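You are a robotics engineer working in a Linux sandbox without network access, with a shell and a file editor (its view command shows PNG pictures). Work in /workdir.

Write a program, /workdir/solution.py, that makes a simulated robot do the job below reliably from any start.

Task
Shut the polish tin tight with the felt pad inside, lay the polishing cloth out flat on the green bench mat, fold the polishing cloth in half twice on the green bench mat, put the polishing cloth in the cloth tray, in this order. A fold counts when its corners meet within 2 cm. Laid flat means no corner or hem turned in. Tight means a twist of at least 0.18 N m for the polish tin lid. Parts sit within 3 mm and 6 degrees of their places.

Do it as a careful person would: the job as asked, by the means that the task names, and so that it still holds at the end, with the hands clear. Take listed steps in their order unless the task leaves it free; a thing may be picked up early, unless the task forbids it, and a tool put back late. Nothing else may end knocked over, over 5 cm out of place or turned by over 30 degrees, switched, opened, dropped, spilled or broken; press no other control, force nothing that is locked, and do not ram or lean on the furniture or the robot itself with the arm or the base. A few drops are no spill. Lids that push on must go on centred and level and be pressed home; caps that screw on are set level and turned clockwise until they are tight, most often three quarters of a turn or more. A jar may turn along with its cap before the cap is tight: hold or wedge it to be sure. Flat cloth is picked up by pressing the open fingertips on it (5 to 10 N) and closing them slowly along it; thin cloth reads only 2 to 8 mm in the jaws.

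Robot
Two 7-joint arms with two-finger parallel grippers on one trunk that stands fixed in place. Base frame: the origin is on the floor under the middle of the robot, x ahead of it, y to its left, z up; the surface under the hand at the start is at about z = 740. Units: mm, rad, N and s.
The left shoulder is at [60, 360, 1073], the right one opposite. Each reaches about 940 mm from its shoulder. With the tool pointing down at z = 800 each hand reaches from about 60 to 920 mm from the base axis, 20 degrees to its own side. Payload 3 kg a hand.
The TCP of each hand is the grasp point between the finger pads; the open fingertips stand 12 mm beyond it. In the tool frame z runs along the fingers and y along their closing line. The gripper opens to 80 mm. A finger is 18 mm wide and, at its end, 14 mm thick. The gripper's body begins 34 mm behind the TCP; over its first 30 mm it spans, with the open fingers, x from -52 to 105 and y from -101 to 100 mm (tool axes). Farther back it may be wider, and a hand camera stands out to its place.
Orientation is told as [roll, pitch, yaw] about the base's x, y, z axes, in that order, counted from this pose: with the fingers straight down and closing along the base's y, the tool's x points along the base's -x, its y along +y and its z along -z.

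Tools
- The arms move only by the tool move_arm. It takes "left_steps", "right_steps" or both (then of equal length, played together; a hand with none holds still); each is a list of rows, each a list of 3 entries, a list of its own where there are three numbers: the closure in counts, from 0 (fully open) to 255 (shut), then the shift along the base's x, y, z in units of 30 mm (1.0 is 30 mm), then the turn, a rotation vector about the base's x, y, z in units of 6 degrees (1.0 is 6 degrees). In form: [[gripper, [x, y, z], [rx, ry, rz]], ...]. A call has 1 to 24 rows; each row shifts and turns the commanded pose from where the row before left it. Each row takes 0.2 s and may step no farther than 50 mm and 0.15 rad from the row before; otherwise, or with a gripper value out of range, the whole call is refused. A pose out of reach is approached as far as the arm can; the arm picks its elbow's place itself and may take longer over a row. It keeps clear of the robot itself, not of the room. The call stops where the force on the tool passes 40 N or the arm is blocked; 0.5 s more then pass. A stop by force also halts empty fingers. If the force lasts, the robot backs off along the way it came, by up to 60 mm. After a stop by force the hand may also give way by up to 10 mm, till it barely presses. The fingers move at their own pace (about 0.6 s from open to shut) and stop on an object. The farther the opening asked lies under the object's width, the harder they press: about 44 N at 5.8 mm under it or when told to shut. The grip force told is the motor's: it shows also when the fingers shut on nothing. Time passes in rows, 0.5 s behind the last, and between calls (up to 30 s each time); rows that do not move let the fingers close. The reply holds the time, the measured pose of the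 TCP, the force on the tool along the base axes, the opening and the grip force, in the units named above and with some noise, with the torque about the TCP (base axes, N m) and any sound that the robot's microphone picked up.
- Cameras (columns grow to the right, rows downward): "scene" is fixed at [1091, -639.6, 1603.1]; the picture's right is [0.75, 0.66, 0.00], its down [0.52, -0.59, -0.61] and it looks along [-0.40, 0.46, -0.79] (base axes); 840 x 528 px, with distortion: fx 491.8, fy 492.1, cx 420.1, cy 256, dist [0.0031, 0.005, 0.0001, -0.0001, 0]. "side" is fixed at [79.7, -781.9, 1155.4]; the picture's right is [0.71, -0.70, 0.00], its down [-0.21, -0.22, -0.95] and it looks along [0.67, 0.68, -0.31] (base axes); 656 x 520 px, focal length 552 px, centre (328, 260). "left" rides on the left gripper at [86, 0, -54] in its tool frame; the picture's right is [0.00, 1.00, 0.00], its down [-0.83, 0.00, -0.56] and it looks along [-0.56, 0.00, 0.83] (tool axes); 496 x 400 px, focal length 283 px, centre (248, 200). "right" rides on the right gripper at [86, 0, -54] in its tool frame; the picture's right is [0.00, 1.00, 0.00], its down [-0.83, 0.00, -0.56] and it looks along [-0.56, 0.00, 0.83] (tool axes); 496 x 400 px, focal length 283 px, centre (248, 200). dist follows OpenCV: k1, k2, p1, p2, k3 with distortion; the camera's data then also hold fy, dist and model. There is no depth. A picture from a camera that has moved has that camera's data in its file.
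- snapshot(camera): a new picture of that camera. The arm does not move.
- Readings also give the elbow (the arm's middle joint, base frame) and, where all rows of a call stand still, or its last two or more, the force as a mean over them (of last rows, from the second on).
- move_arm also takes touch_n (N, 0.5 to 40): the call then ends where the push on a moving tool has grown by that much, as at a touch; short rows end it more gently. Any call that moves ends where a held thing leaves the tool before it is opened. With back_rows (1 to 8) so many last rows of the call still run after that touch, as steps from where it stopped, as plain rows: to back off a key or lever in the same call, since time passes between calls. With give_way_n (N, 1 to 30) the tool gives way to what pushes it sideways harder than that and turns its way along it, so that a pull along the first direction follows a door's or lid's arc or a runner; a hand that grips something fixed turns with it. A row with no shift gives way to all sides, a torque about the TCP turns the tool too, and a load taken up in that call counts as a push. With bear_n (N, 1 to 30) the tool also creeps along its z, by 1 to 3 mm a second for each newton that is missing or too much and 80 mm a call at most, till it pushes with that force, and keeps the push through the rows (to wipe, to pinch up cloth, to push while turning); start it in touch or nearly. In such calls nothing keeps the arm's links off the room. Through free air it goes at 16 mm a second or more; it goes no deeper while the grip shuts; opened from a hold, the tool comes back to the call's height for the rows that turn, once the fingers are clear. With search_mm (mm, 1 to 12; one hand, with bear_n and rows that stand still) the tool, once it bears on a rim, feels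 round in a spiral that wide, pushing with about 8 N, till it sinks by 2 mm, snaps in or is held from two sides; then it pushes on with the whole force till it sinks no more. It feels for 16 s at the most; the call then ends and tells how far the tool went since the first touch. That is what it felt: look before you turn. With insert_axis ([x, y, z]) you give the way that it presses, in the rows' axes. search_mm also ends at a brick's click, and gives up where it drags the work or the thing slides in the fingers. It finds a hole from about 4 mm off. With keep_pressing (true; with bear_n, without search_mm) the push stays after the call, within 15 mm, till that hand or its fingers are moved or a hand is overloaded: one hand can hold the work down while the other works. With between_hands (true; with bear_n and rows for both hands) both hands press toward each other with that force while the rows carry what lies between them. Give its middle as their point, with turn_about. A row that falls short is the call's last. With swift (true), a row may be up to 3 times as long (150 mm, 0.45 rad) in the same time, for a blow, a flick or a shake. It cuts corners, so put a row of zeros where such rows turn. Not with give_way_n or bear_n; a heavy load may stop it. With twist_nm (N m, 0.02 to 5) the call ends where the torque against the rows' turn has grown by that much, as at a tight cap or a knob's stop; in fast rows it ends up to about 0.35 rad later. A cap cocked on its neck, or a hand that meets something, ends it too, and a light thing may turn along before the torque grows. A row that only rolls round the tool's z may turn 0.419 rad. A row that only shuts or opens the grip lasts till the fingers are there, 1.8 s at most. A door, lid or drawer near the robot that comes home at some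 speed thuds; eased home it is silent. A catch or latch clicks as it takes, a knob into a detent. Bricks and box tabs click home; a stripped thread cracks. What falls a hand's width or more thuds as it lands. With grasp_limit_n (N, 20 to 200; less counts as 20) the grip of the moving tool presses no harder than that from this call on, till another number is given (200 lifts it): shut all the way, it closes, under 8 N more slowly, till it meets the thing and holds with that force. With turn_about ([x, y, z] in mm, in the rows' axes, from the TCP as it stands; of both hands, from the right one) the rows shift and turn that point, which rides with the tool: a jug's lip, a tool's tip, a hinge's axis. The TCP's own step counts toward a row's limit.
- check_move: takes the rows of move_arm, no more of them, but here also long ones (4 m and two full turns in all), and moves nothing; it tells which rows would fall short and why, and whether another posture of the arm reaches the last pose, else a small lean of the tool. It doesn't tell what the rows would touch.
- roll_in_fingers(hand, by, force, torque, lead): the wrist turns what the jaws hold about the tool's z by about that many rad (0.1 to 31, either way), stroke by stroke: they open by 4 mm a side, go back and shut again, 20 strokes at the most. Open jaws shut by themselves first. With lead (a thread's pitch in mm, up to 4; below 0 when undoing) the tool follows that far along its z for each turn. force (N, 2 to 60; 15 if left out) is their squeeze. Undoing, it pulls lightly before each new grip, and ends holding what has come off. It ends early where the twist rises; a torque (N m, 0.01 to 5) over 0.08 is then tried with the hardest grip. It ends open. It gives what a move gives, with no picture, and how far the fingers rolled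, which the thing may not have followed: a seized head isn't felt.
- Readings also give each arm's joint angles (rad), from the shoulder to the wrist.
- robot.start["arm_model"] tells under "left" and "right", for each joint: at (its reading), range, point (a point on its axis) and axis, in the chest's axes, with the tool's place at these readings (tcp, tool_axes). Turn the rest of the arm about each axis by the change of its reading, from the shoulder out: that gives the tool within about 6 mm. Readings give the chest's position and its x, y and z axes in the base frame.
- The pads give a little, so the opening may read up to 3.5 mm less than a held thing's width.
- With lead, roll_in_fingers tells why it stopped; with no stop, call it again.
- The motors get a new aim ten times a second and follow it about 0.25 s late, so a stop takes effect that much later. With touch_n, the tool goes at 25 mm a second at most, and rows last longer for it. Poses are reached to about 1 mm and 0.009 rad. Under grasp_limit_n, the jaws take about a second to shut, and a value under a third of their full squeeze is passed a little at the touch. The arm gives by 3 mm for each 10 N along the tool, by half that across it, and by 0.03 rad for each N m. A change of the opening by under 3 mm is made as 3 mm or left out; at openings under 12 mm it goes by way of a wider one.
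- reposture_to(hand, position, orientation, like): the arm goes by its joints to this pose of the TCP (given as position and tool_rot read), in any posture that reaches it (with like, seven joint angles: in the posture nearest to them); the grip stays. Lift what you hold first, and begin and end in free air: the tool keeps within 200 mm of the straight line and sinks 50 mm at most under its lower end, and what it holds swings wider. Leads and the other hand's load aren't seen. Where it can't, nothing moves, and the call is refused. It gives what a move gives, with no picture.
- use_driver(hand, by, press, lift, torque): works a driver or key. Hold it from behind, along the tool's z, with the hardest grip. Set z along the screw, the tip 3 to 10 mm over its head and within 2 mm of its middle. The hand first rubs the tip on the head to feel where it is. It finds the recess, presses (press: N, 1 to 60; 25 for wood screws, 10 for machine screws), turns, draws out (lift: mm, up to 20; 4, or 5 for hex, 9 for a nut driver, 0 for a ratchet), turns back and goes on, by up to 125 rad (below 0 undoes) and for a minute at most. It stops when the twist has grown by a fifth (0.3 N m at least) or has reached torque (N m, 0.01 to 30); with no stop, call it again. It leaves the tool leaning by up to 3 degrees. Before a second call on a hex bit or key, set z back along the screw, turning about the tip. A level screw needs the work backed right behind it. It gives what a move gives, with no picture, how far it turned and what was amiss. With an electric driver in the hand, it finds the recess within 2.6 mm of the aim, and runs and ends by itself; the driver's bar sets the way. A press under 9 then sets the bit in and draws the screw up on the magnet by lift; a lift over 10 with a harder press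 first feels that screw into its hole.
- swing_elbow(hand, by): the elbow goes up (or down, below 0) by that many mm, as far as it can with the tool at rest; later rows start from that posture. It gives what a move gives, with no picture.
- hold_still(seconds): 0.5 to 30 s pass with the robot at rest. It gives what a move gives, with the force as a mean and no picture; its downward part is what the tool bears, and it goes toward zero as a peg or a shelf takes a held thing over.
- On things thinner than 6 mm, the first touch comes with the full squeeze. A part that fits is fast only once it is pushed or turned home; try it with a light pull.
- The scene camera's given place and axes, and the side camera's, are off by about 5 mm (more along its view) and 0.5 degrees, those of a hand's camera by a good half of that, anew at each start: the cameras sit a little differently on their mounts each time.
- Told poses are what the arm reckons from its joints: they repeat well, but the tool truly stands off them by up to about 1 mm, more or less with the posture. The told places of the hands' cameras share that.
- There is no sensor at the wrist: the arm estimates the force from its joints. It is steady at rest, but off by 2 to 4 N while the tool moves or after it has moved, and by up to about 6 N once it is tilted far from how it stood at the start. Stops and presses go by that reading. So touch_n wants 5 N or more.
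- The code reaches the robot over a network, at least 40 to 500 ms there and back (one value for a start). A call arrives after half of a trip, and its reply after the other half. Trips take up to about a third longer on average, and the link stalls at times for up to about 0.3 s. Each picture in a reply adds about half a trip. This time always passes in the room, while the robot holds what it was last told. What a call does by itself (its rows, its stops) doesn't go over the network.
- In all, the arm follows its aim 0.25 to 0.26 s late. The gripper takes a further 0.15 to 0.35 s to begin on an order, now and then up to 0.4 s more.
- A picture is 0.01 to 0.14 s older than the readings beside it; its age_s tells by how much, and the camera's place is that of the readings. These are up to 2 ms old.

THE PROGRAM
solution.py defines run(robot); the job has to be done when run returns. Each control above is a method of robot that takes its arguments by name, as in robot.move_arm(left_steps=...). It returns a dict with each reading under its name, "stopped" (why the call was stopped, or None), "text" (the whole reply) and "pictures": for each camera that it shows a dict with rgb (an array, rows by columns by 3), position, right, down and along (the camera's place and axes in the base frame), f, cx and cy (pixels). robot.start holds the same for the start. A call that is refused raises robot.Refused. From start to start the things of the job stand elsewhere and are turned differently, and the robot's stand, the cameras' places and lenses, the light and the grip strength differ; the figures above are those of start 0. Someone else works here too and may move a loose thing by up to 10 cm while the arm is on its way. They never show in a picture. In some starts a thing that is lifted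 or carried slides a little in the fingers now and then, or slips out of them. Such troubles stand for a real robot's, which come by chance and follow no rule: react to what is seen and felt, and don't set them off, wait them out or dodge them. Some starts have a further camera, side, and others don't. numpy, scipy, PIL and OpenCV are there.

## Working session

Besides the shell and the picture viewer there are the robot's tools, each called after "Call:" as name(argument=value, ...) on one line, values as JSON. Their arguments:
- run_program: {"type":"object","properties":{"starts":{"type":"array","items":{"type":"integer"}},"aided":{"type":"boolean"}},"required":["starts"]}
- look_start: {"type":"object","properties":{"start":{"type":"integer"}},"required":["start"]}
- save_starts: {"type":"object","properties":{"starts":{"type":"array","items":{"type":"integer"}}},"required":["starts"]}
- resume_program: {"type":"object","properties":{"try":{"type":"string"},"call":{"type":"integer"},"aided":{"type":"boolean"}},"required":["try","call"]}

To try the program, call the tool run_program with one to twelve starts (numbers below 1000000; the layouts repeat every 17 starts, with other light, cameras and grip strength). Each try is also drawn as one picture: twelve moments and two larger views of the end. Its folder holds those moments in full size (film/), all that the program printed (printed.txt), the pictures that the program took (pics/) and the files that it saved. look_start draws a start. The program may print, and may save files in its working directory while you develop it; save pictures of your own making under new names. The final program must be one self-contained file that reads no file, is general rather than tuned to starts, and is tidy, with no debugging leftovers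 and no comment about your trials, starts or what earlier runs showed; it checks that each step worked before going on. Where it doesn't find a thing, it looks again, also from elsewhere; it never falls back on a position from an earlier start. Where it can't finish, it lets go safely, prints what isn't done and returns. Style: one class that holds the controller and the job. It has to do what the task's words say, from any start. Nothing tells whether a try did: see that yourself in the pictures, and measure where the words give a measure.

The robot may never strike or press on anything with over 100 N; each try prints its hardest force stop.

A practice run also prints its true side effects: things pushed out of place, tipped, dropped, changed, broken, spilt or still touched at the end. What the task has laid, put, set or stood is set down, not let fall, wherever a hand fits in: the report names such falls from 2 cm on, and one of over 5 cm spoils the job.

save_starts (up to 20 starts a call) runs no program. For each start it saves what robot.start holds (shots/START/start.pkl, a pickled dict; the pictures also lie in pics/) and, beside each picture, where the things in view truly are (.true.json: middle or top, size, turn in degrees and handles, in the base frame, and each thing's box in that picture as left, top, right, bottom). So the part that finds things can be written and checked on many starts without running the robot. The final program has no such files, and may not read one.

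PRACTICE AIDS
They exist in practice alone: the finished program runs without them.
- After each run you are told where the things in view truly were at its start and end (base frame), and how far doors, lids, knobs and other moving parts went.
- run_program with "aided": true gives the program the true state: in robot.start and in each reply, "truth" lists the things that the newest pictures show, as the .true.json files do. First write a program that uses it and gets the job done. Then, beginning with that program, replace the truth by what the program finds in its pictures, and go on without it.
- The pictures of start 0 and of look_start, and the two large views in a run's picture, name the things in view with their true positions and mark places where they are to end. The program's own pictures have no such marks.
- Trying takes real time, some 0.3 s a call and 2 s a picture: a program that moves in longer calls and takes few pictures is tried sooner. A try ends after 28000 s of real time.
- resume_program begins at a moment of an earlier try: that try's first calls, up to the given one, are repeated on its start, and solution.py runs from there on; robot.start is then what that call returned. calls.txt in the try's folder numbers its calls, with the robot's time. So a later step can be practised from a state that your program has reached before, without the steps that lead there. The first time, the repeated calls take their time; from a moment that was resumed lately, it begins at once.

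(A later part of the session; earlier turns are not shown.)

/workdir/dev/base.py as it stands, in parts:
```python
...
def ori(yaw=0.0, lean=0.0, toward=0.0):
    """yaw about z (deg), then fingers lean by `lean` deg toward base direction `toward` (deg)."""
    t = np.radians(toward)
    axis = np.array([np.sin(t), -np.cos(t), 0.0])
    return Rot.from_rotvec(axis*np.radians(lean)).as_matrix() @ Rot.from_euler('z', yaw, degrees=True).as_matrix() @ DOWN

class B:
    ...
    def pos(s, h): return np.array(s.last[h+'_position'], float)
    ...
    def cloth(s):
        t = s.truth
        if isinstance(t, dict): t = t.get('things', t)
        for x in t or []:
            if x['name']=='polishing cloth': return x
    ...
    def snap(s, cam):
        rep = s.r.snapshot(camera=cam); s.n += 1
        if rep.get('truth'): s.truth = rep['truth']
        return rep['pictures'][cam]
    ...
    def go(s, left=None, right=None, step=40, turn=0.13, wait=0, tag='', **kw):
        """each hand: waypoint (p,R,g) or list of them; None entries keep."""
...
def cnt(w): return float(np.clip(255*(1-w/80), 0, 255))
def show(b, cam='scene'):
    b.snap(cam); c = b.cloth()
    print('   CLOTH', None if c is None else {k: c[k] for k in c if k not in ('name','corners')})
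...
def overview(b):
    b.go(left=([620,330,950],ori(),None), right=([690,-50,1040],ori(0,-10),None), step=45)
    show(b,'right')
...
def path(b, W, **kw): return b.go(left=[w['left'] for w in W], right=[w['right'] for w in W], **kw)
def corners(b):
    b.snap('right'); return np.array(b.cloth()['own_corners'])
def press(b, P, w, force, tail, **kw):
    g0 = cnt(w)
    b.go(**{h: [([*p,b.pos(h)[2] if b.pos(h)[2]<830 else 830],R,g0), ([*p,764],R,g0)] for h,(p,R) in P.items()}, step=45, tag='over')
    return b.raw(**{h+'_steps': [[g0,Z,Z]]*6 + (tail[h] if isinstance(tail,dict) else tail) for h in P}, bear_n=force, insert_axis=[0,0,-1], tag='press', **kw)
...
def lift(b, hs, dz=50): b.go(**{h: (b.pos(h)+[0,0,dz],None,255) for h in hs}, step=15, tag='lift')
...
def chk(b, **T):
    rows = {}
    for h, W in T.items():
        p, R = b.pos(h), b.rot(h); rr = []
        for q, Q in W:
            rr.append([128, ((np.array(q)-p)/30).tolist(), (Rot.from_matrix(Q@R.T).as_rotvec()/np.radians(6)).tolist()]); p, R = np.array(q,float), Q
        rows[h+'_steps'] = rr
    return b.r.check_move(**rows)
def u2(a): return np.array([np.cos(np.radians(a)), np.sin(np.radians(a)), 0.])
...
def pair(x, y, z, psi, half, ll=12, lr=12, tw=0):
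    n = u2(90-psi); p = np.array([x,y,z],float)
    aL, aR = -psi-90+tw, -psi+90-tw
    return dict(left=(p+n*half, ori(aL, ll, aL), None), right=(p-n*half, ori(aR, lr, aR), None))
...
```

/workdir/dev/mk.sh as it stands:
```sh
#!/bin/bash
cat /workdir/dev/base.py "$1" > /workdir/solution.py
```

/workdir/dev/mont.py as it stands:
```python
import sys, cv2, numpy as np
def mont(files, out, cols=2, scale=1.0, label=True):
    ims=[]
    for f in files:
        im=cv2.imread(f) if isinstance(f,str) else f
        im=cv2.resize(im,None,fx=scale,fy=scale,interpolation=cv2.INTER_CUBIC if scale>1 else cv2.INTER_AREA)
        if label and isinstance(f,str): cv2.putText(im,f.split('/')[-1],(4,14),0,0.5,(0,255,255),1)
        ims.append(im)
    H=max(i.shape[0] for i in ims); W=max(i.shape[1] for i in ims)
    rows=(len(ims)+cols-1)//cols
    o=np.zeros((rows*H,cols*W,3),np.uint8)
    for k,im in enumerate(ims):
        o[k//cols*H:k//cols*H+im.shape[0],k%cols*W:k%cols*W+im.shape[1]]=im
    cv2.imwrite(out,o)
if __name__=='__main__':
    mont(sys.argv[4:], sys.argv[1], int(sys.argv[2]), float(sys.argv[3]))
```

View /workdir/v/m.png

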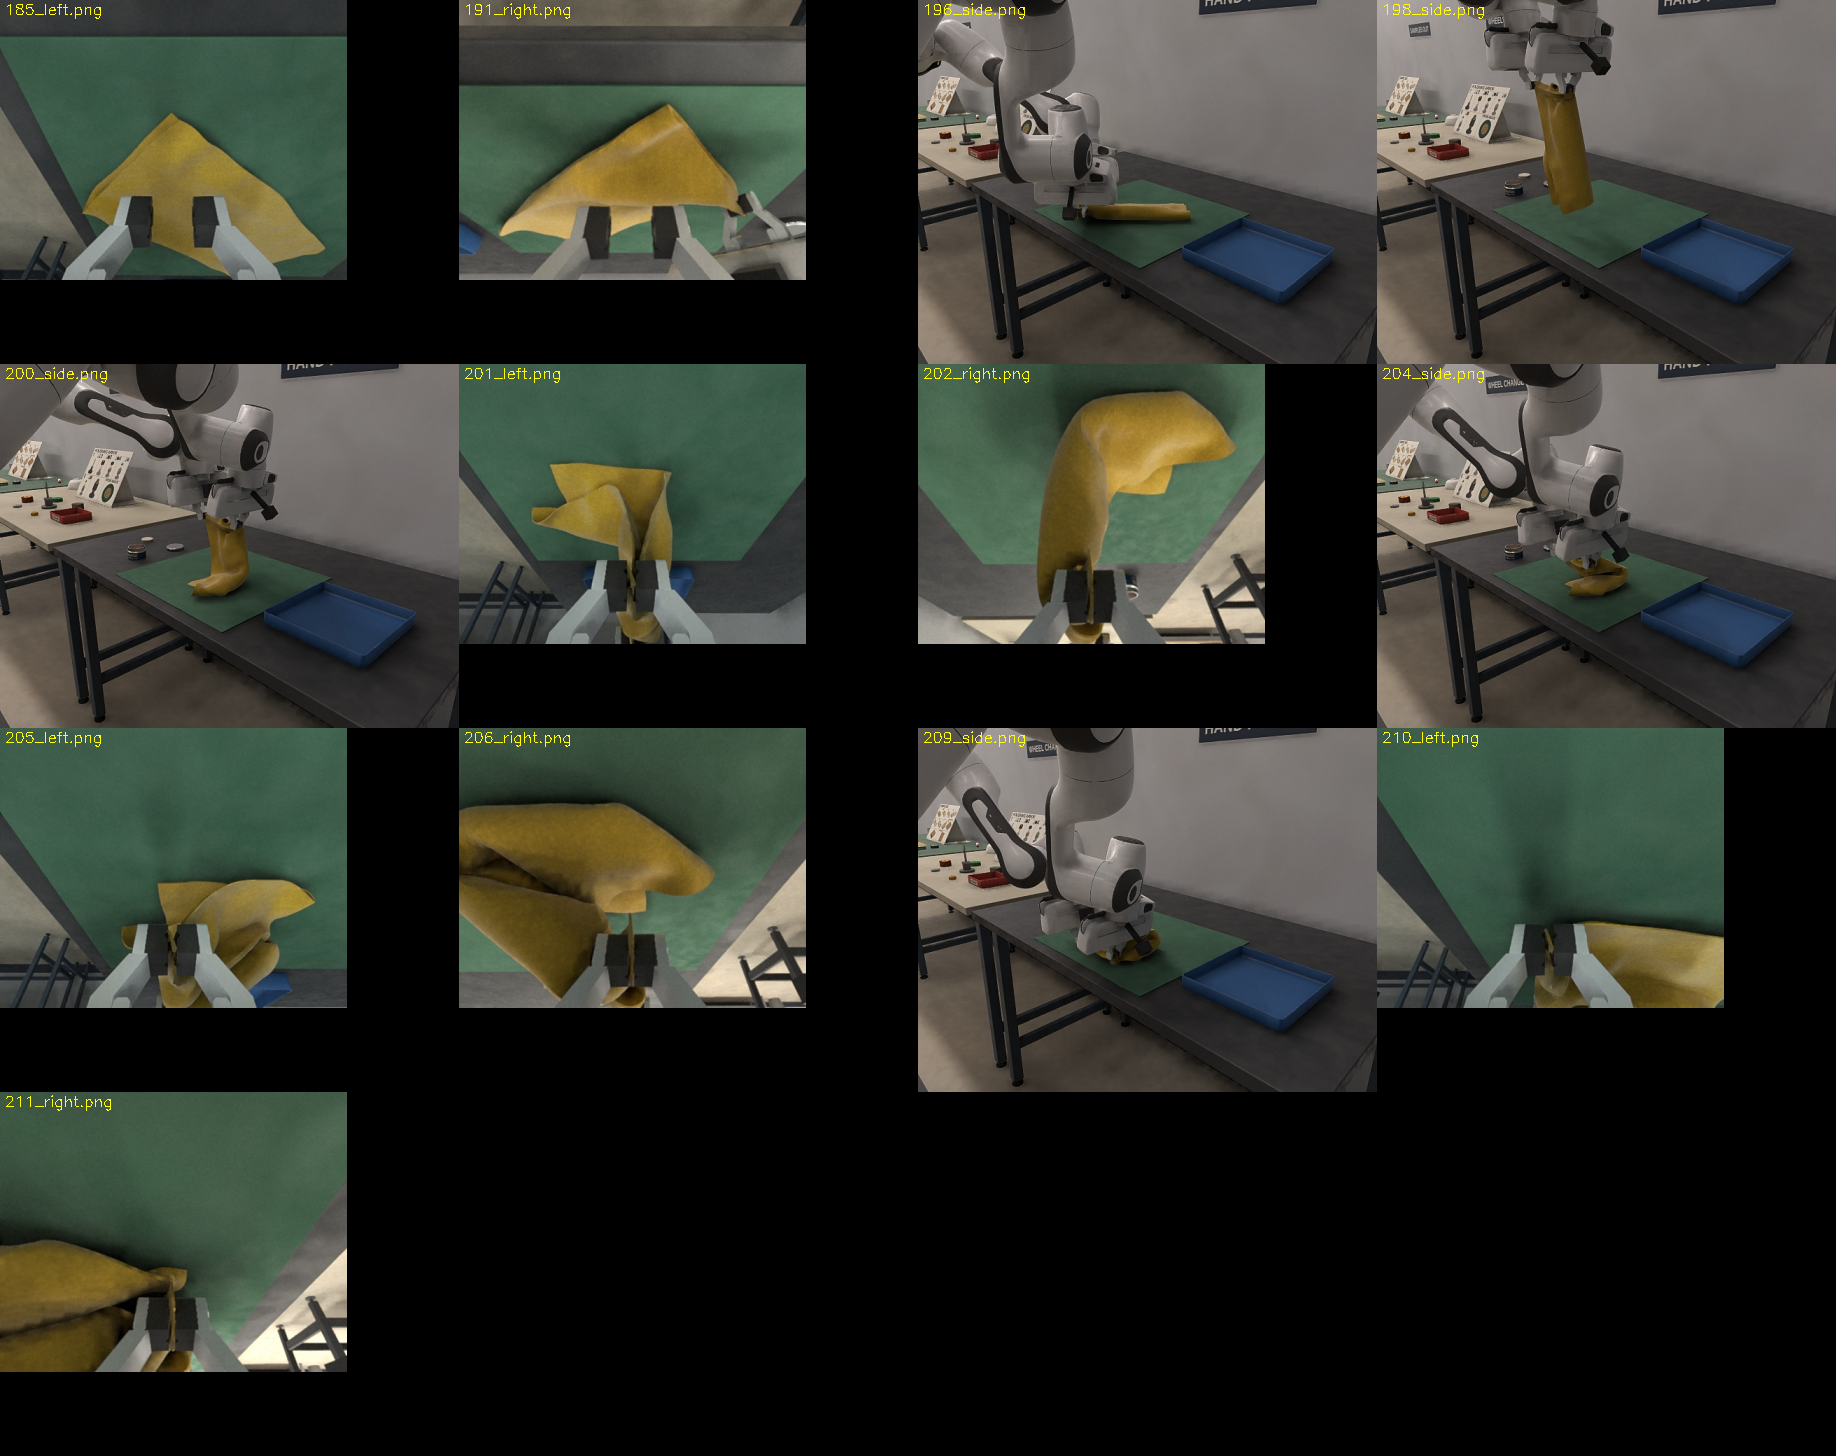

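```bash
cd /workdir/dev; sed -n 140,160p ../runs/029_start0/calls.txt; cat > e25.py <<'EOF'
def run(robot):
    b = B(robot); b.quiet=True
    pl, pr = b.pos('left'), b.pos('right'); print(pl, pr)
    m = (pl+pr)/2; psi=48; d=u2(-psi); half=71
    def at(s, z): p = m+d*s; return pair(p[0],p[1],z,psi,half,14,14)
    path(b, [at(0,790)], step=3, touch_n=6); print(b.pos('left'), b.pos('right'))
    path(b, [at(10,850), at(30,915)], step=15, wait=3)
    show(b,'side'); b.snap('left'); b.snap('right')
    path(b, [at(70,890), at(120,835)], step=15, wait=2)
    show(b,'side'); b.snap('left'); b.snap('right')
    c = np.array(b.cloth()['own_corners'])
    e = (c[1]+c[2])/2 - m; s = e@d - 25; print(s, e@u2(90-psi))
    path(b, [at(s-25,790), at(s,772)], step=15, wait=2)
    show(b,'side'); b.snap('left'); b.snap('right')
    b.go(left=(None,None,cnt(40)), right=(None,None,cnt(40)), wait=3)
    b.go(**{h: (b.pos(h)+[0,0,60],None,None) for h in ('left','right')})
    show(b,'side'); b.snap('left'); b.snap('right')
    b.go(left=(b.pos('left')+[-50,150,60],ori(-70),None), right=(b.pos('right')+[0,-50,60],ori(0),None))
    overview(b)
EOF
./mk.sh e25.py
```

```text
140 260.1 s move_arm
141 260.1 s snapshot
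142 264.6 s move_arm
143 264.6 s snapshot
144 266.4 s move_arm
145 273.2 s move_arm
146 276.0 s move_arm
147 277.4 s move_arm
148 277.5 s snapshot
149 278.7 s move_arm
150 285.5 s move_arm
151 288.4 s move_arm
152 288.4 s snapshot
153 293.1 s move_arm
154 293.2 s snapshot
155 297.0 s move_arm
156 297.1 s snapshot
157 297.3 s snapshot
158 297.4 s snapshot
159 299.9 s move_arm
160 300.0 s snapshot
```

Call:
resume_program(try="runs/029_start0", call=151, aided=true)

```text
start 0: the program ran to its end; ended at 308 s after 21 calls; force stops 0; side effects: none; picture: runs/030_start0/film.png
truly, at the start (base frame, mm): polish tin middle [675.0, 250.0, 760.0], turned -78.0 degrees; felt pad middle [795.0, 379.0, 746.0], turned -65.0 degrees; polish tin lid middle [816.0, 239.0, 746.0], turned -101.0 degrees; polishing cloth middle [765.0, -29.0, 759.0], its own corners [[660.0, 30.0, 745.0], [696.0, -147.0, 745.0], [853.0, -97.0, 745.0], [822.0, 87.0, 745.0]], 33% lying open; green bench mat top [765.0, -50.0, 744.0], turned -90.0 degrees; cloth tray top [765.0, -415.0, 744.0], turned -90.0 degrees; cloth tray middle [765.0, -415.0, 755.0], turned -90.0 degrees
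truly, at the end (base frame, mm): polish tin middle [675.0, 250.0, 760.0], turned -78.0 degrees; felt pad middle [795.0, 379.0, 746.0], turned -65.0 degrees; polish tin lid middle [816.0, 239.0, 746.0], turned -101.0 degrees; polishing cloth middle [730.0, -74.0, 754.0], its own corners [[813.0, 4.0, 754.0], [838.0, -72.0, 745.0], [837.0, -59.0, 747.0], [837.0, -37.0, 757.0]], 25% lying open; green bench mat top [765.0, -50.0, 744.0], turned -90.0 degrees; cloth tray top [765.0, -415.0, 744.0], turned -90.0 degrees
[674.5  93.8 780.1] [588.8  -6.1 780.5]
[1]  t=290.1 real=4 stop=stopped in row 5 (right hand): the force on the tool changed by as muc
     l p=[681.0, 90.4, 787.6] r=[-0.006, -0.264, -2.398] F=[-4.3, -3.9, -0.5] M=[0.04, -0.13, 0.02] w=4.2 ff=5.7
     r p=[581.3, -3.2, 789.3] r=[0.002, -0.257, 0.742] F=[2.6, 4.9, 2.4] M=[-0.31, 0.01, -0.07] w=2.9 ff=19.4
[681.   90.4 787.6] [581.3  -3.2 789.3]
   CLOTH {'centre': [702.0, -43.0, 824.0], 'top_z': 923.0, 'own_corners': [[715.0, 77.0, 916.0], [838.0, -72.0, 745.0], [837.0, -59.0, 746.0], [703.0, 69.0, 910.0]], 'lies_open': 0.26}
[6]  t=296.2 real=21 stop=None
     l p=[762.7, 4.5, 838.4] r=[0.002, -0.241, -2.407] F=[-3.1, -3.8, 1.3] M=[-0.01, 0.0, 0.05] w=4.2 ff=5.1
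     r p=[658.3, -91.8, 835.8] r=[0.0, -0.241, 0.733] F=[3.4, 5.0, 0.9] M=[-0.1, 0.05, -0.13] w=2.9 ff=20.1
     left hand out of reach, approached as far as the arm can: row 9 (row 9: the arm is stretched; short by 4.0 mm and 0.0 rad)
   CLOTH {'centre': [716.0, -71.0, 776.0], 'top_z': 846.0, 'own_corners': [[773.0, 12.0, 838.0], [838.0, -72.0, 745.0], [837.0, -59.0, 746.0], [761.0, 3.0, 833.0]], 'lies_open': 0.23}
194.00342198492405 79.80693051918048
[10]  t=297.4 real=26 stop=None
     l p=[761.7, 3.3, 835.7] r=[0.002, -0.243, -2.407] F=[-3.8, -5.1, -0.6] M=[0.03, 0.0, 0.11] w=4.2 ff=4.9
     r p=[665.4, -100.1, 826.3] r=[0.002, -0.241, 0.733] F=[2.7, 4.8, 1.9] M=[-0.03, -0.01, 0.01] w=2.9 ff=19.9
     left hand out of reach, approached as far as the arm can: row 1 (row 1: the arm is stretched; short by 13.0 mm and 0.0 rad)
   CLOTH {'centre': [718.0, -73.0, 773.0], 'top_z': 843.0, 'own_corners': [[772.0, 11.0, 836.0], [838.0, -72.0, 745.0], [837.0, -59.0, 746.0], [760.0, 3.0, 831.0]], 'lies_open': 0.23}
   CLOTH {'centre': [730.0, -74.0, 754.0], 'top_z': 803.0, 'own_corners': [[813.0, 4.0, 754.0], [838.0, -72.0, 745.0], [837.0, -59.0, 747.0], [837.0, -37.0, 757.0]], 'lies_open': 0.25}
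   CLOTH {'centre': [730.0, -74.0, 754.0], 'top_z': 803.0, 'own_corners': [[813.0, 4.0, 754.0], [838.0, -72.0, 745.0], [837.0, -59.0, 747.0], [837.0, -37.0, 757.0]], 'lies_open': 0.25}
```

```bash
cd /workdir/dev; R=$(ls -d ../runs/* | tail -1); python3 mont.py ../v/m.png 4 0.7 $(ls $R/pics/*.png | tail -13); tail -1 $R/calls.txt
```

```text
172 308.2 s snapshot
```

View /workdir/v/m.png

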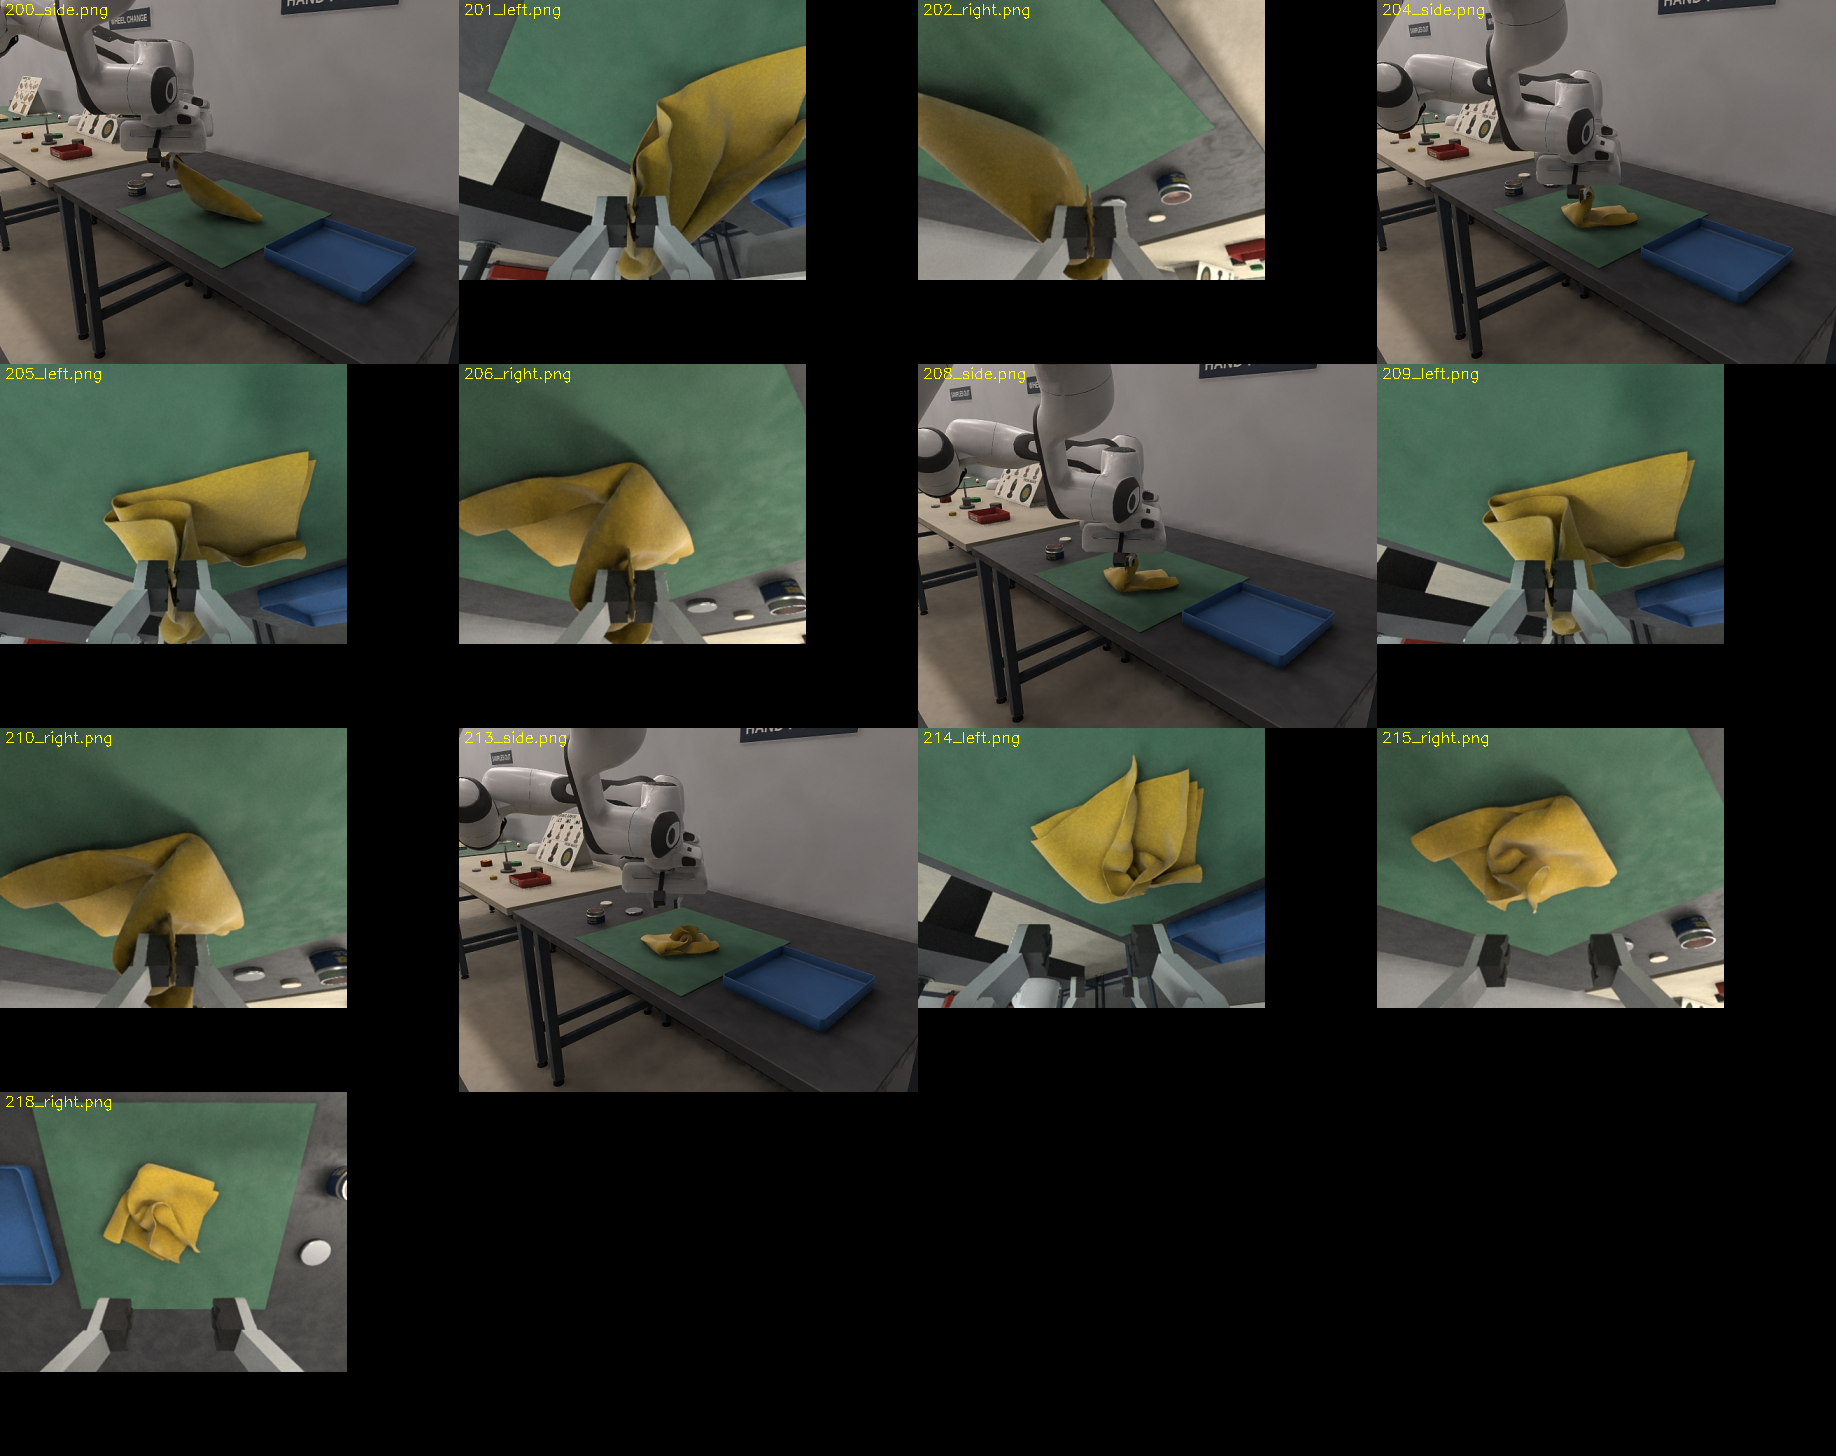

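```bash
cd /workdir/dev; cat > e26.py <<'EOF'
def run(robot):
    b = B(robot); b.quiet=True
    print(corners(b).tolist())
    H = {'left': np.array([728,70.]), 'right': np.array([739,-150.])}
    H['right'] = np.array([738,-150.]); H['left']=np.array([728,75.])
    P = {h: (H[h]-[16,0], ori(0)) for h in H}
    press(b, P, 0, 4, [[255,[-4/30,0,0],Z]]*5)
    b.go(**{h: ([*(H[h]-[10,0]),800],ori(0,-12),cnt(54)) for h in H}, wait=3)
    b.snap('left'); b.snap('right'); print(b.cloth()['own_corners'])
    P = {h: (H[h]-[6.3+5,0], ori(0,-12)) for h in H}
    rep = press(b, P, 54, 8, [[255,Z,Z]])
    print([(rep[h+'_position'], rep[h+'_force'], rep[h+'_grip_width']) for h in P])
    b.snap('left'); b.snap('right')
    lift(b, P, 50)
    b.snap('left'); b.snap('right'); b.snap('side'); b.snap('scene')
    print([(b.last[h+'_grip_width'], b.last[h+'_finger_force']) for h in P], b.cloth()['own_corners'])
EOF
./mk.sh e26.py
```

```text
(no output)
```

Call:
resume_program(try="runs/016_start0", call=141, aided=true)

```text
start 0: the program ran to its end; ended at 276 s after 15 calls; force stops 0; side effects: polish cloth is still touched; picture: runs/031_start0/film.png
truly, at the start (base frame, mm): polish tin middle [675.0, 250.0, 760.0], turned -78.0 degrees; felt pad middle [795.0, 379.0, 746.0], turned -65.0 degrees; polish tin lid middle [816.0, 239.0, 746.0], turned -101.0 degrees; polishing cloth middle [765.0, -29.0, 759.0], its own corners [[660.0, 30.0, 745.0], [696.0, -147.0, 745.0], [853.0, -97.0, 745.0], [822.0, 87.0, 745.0]], 33% lying open; green bench mat top [765.0, -50.0, 744.0], turned -90.0 degrees; cloth tray top [765.0, -415.0, 744.0], turned -90.0 degrees; cloth tray middle [765.0, -415.0, 755.0], turned -90.0 degrees
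truly, at the end (base frame, mm): polish tin middle [675.0, 250.0, 760.0], turned -78.0 degrees; felt pad middle [795.0, 379.0, 746.0], turned -65.0 degrees; polish tin lid middle [816.0, 239.0, 746.0], turned -101.0 degrees; polishing cloth middle [653.0, -22.0, 759.0], its own corners [[751.0, 105.0, 768.0], [743.0, -164.0, 749.0], [722.0, -159.0, 772.0], [718.0, 124.0, 771.0]], 45% lying open; green bench mat top [765.0, -50.0, 744.0], turned -90.0 degrees; cloth tray top [765.0, -415.0, 744.0], turned -90.0 degrees; cloth tray middle [765.0, -415.0, 755.0], turned -90.0 degrees
[[726.0, 152.0, 745.0], [735.0, -189.0, 745.0], [737.0, -194.0, 747.0], [714.0, 144.0, 748.0]]
[[726.0, 152.0, 745.0], [735.0, -189.0, 745.0], [721.0, -193.0, 746.0], [699.0, 143.0, 747.0]]
[([717.2, 72.7, 759.7], [-0.4, -5.0, 7.8], 1.9), ([727.9, -147.4, 759.6], [-1.6, 3.6, 8.6], 7.2)]
[(1.9, 43.6), (1.6, 36.9)] [[751.0, 105.0, 768.0], [743.0, -164.0, 749.0], [722.0, -159.0, 772.0], [718.0, 124.0, 771.0]]
```

```bash
cd /workdir/dev; R=$(ls -d ../runs/* | tail -1); python3 mont.py ../v/m.png 4 0.8 $(ls $R/pics/*.png | tail -8); tail -1 $R/calls.txt
```

```text
156 275.8 s snapshot
```

View /workdir/v/m.png

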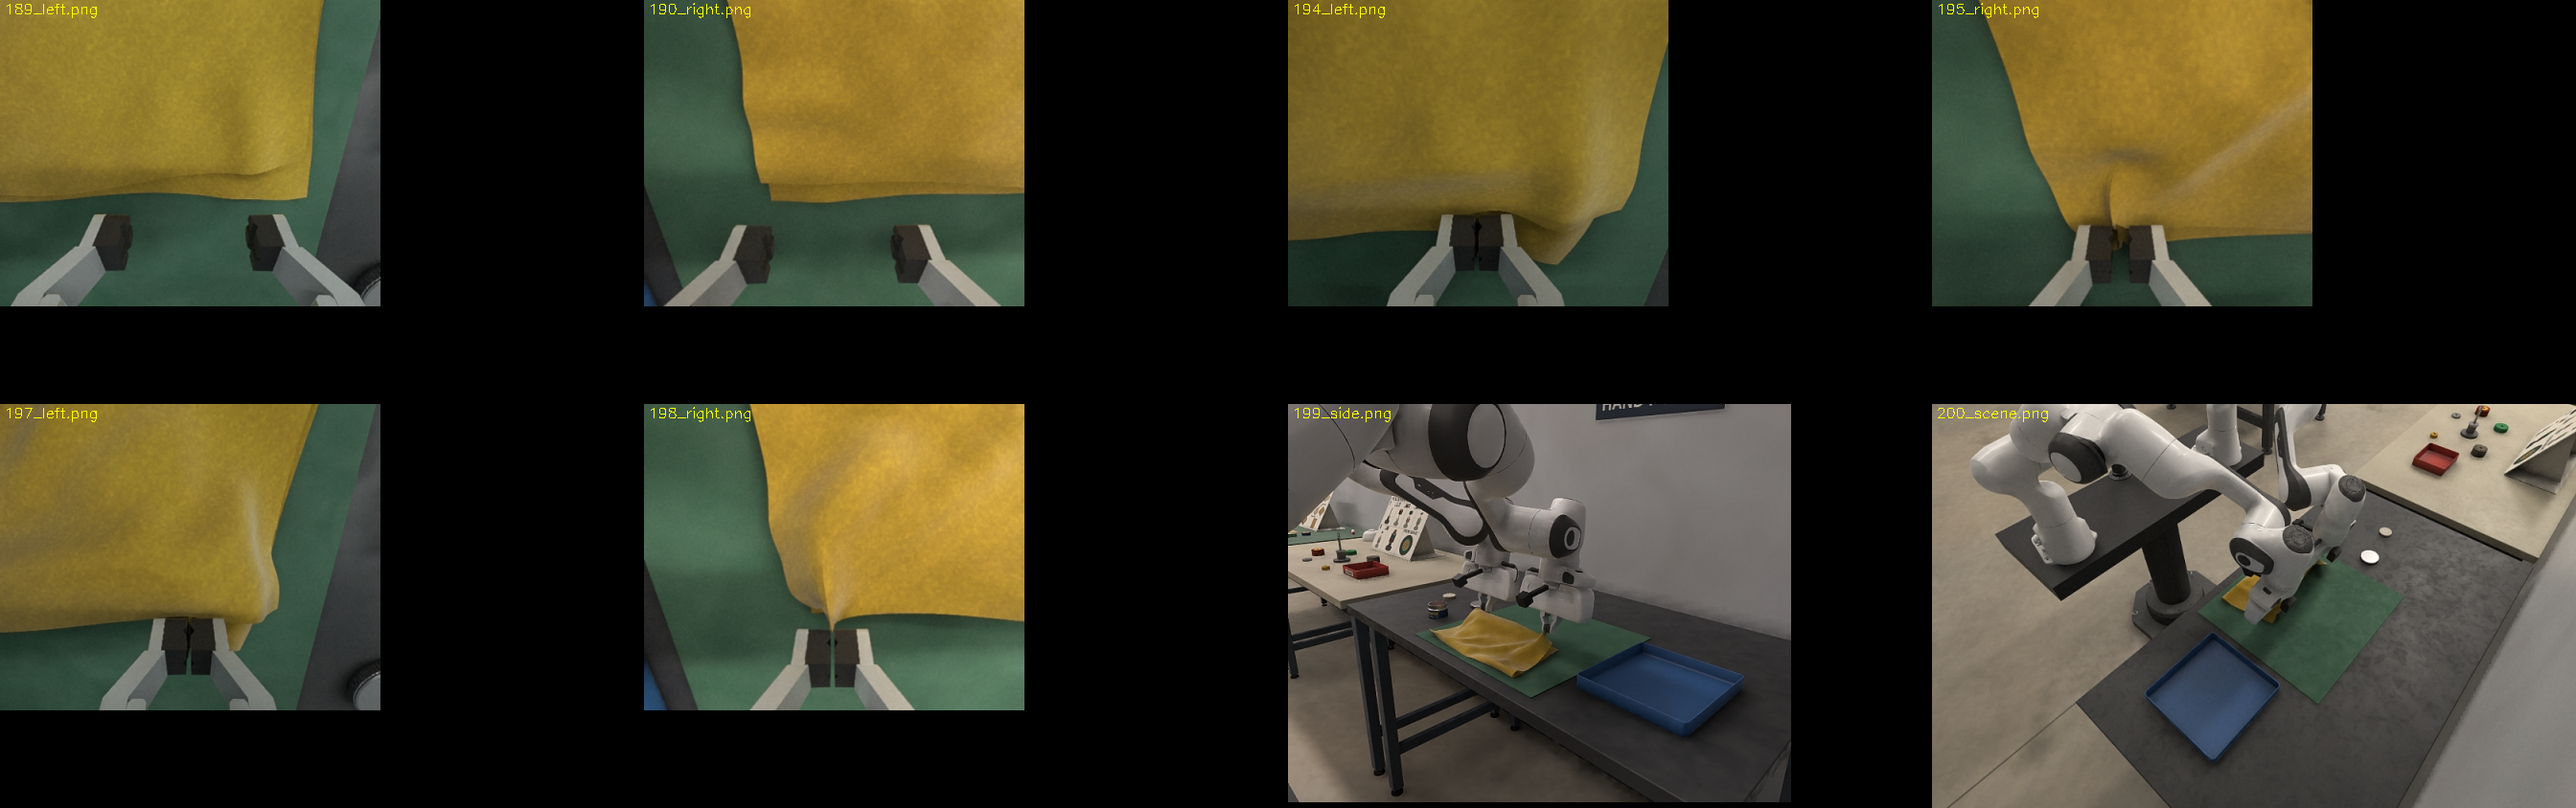

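```bash
cd /workdir/dev; cat > e22.py <<'EOF'
def run(robot):
    b = B(robot)
    def two(c, z, phi, ll, lr):
        u = u2(-phi); c = np.array([c[0],c[1],z])
        return (c-u*76, ori(-phi, ll, -phi)), (c+u*72, ori(180-phi, lr, 180-phi))
    for phi, cx in ((0,675),(10,695),(18,712),(25,730)):
      for ll, lr in ((12,0),(20,0),(20,8),(24,0)):
        c = np.array([cx,-50,0.]); 
        W = [two(c,830,phi,ll,lr), two(c,759,phi,ll,lr), two(c,850,phi,ll,lr), two(c,945,phi,ll,lr), two(c,945,40,ll,0), two(c+u2(-130)*100,770,40,ll,0)]
        L = [([600,150,880], ori(0,10))]*2+[w[0] for w in W]
        R = [([700,-250,880], ori(80)), ([720,-200,850], ori(160-phi))]+[w[1] for w in W]
        rep = chk(b, left=L, right=R)
        print(phi, ll, lr, rep['text'][:330].replace('\n',' | ').replace('another posture of the arm reaches the last pose','AP'))
EOF
./mk.sh e22.py
```

```text
(no output)
```

Call:
run_program(starts=[0], aided=true)

```text
start 0: the program ran to its end; ended at 2 s after 16 calls; force stops 0; side effects: none; picture: runs/032_start0/film.png
truly, at the start (base frame, mm): polish tin middle [675.0, 250.0, 760.0], turned -78.0 degrees; felt pad middle [795.0, 379.0, 746.0], turned -65.0 degrees; polish tin lid middle [816.0, 239.0, 746.0], turned -101.0 degrees; polishing cloth middle [765.0, -29.0, 759.0], its own corners [[660.0, 30.0, 745.0], [696.0, -147.0, 745.0], [853.0, -97.0, 745.0], [822.0, 87.0, 745.0]], 33% lying open; green bench mat top [765.0, -50.0, 744.0], turned -90.0 degrees; cloth tray top [765.0, -415.0, 744.0], turned -90.0 degrees; cloth tray middle [765.0, -415.0, 755.0], turned -90.0 degrees
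truly, at the end (base frame, mm): polish tin middle [675.0, 250.0, 760.0], turned -78.0 degrees; felt pad middle [795.0, 379.0, 746.0], turned -65.0 degrees; polish tin lid middle [816.0, 239.0, 746.0], turned -101.0 degrees; polishing cloth middle [765.0, -29.0, 759.0], its own corners [[660.0, 30.0, 745.0], [696.0, -147.0, 745.0], [853.0, -97.0, 745.0], [822.0, 87.0, 745.0]], 33% lying open; green bench mat top [765.0, -50.0, 744.0], turned -90.0 degrees; cloth tray top [765.0, -415.0, 744.0], turned -90.0 degrees; cloth tray middle [765.0, -415.0, 755.0], turned -90.0 degrees
0 12 0 every row is in reach
0 20 0 left hand would fall short: row 6 (row 6: the arm would meet the other arm; short by 82.0 mm and 0.0 rad; AP) | right hand would fall short: row 6 (row 6: the arm would meet the other arm; short by 85.0 mm and 0.0 rad; AP)
0 20 8 left hand would fall short: row 6 (row 6: the arm would meet the other arm; short by 62.0 mm and 0.0 rad; AP)
0 24 0 left hand would fall short: row 6 (row 6: the arm would meet the other arm; short by 86.0 mm and 0.0 rad; AP)
10 12 0 left hand would fall short: row 3 (row 3: the arm would meet the other arm; short by 32.0 mm and 0.035 rad; AP) | right hand would fall short: row 4 (row 4: the arm would meet the other arm; short by 61.0 mm and 0.0 rad; AP)
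10 20 0 every row is in reach
10 20 8 every row is in reach
10 24 0 every row is in reach
18 12 0 right hand would fall short: row 4 (row 4: the arm would meet the other arm; short by 49.0 mm and 0.0 rad; AP)
18 20 0 left hand would fall short: row 6 (row 6: the arm would meet the other arm; short by 25.0 mm and 0.0 rad; AP)
18 20 8 every row is in reach
18 24 0 every row is in reach
25 12 0 left hand would fall short: row 3 (row 3: the arm would meet the other arm; short by 20.0 mm and 0.052 rad; AP)
25 20 0 every row is in reach
25 20 8 right hand would fall short: row 4, 6 (row 4: the arm is stretched; short by 36.0 mm and 0.0 rad; AP)
25 24 0 every row is in reach
```

```bash
cd /workdir; R=$(ls -d runs/* | tail -1); cat $R/printed.txt
```

```text
0 12 0 every row is in reach
0 20 0 left hand would fall short: row 6 (row 6: the arm would meet the other arm; short by 82.0 mm and 0.0 rad; AP) | right hand would fall short: row 6 (row 6: the arm would meet the other arm; short by 85.0 mm and 0.0 rad; AP)
0 20 8 left hand would fall short: row 6 (row 6: the arm would meet the other arm; short by 62.0 mm and 0.0 rad; AP)
0 24 0 left hand would fall short: row 6 (row 6: the arm would meet the other arm; short by 86.0 mm and 0.0 rad; AP)
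10 12 0 left hand would fall short: row 3 (row 3: the arm would meet the other arm; short by 32.0 mm and 0.035 rad; AP) | right hand would fall short: row 4 (row 4: the arm would meet the other arm; short by 61.0 mm and 0.0 rad; AP)
10 20 0 every row is in reach
10 20 8 every row is in reach
10 24 0 every row is in reach
18 12 0 right hand would fall short: row 4 (row 4: the arm would meet the other arm; short by 49.0 mm and 0.0 rad; AP)
18 20 0 left hand would fall short: row 6 (row 6: the arm would meet the other arm; short by 25.0 mm and 0.0 rad; AP)
18 20 8 every row is in reach
18 24 0 every row is in reach
25 12 0 left hand would fall short: row 3 (row 3: the arm would meet the other arm; short by 20.0 mm and 0.052 rad; AP)
25 20 0 every row is in reach
25 20 8 right hand would fall short: row 4, 6 (row 4: the arm is stretched; short by 36.0 mm and 0.0 rad; AP)
25 24 0 every row is in reach
```

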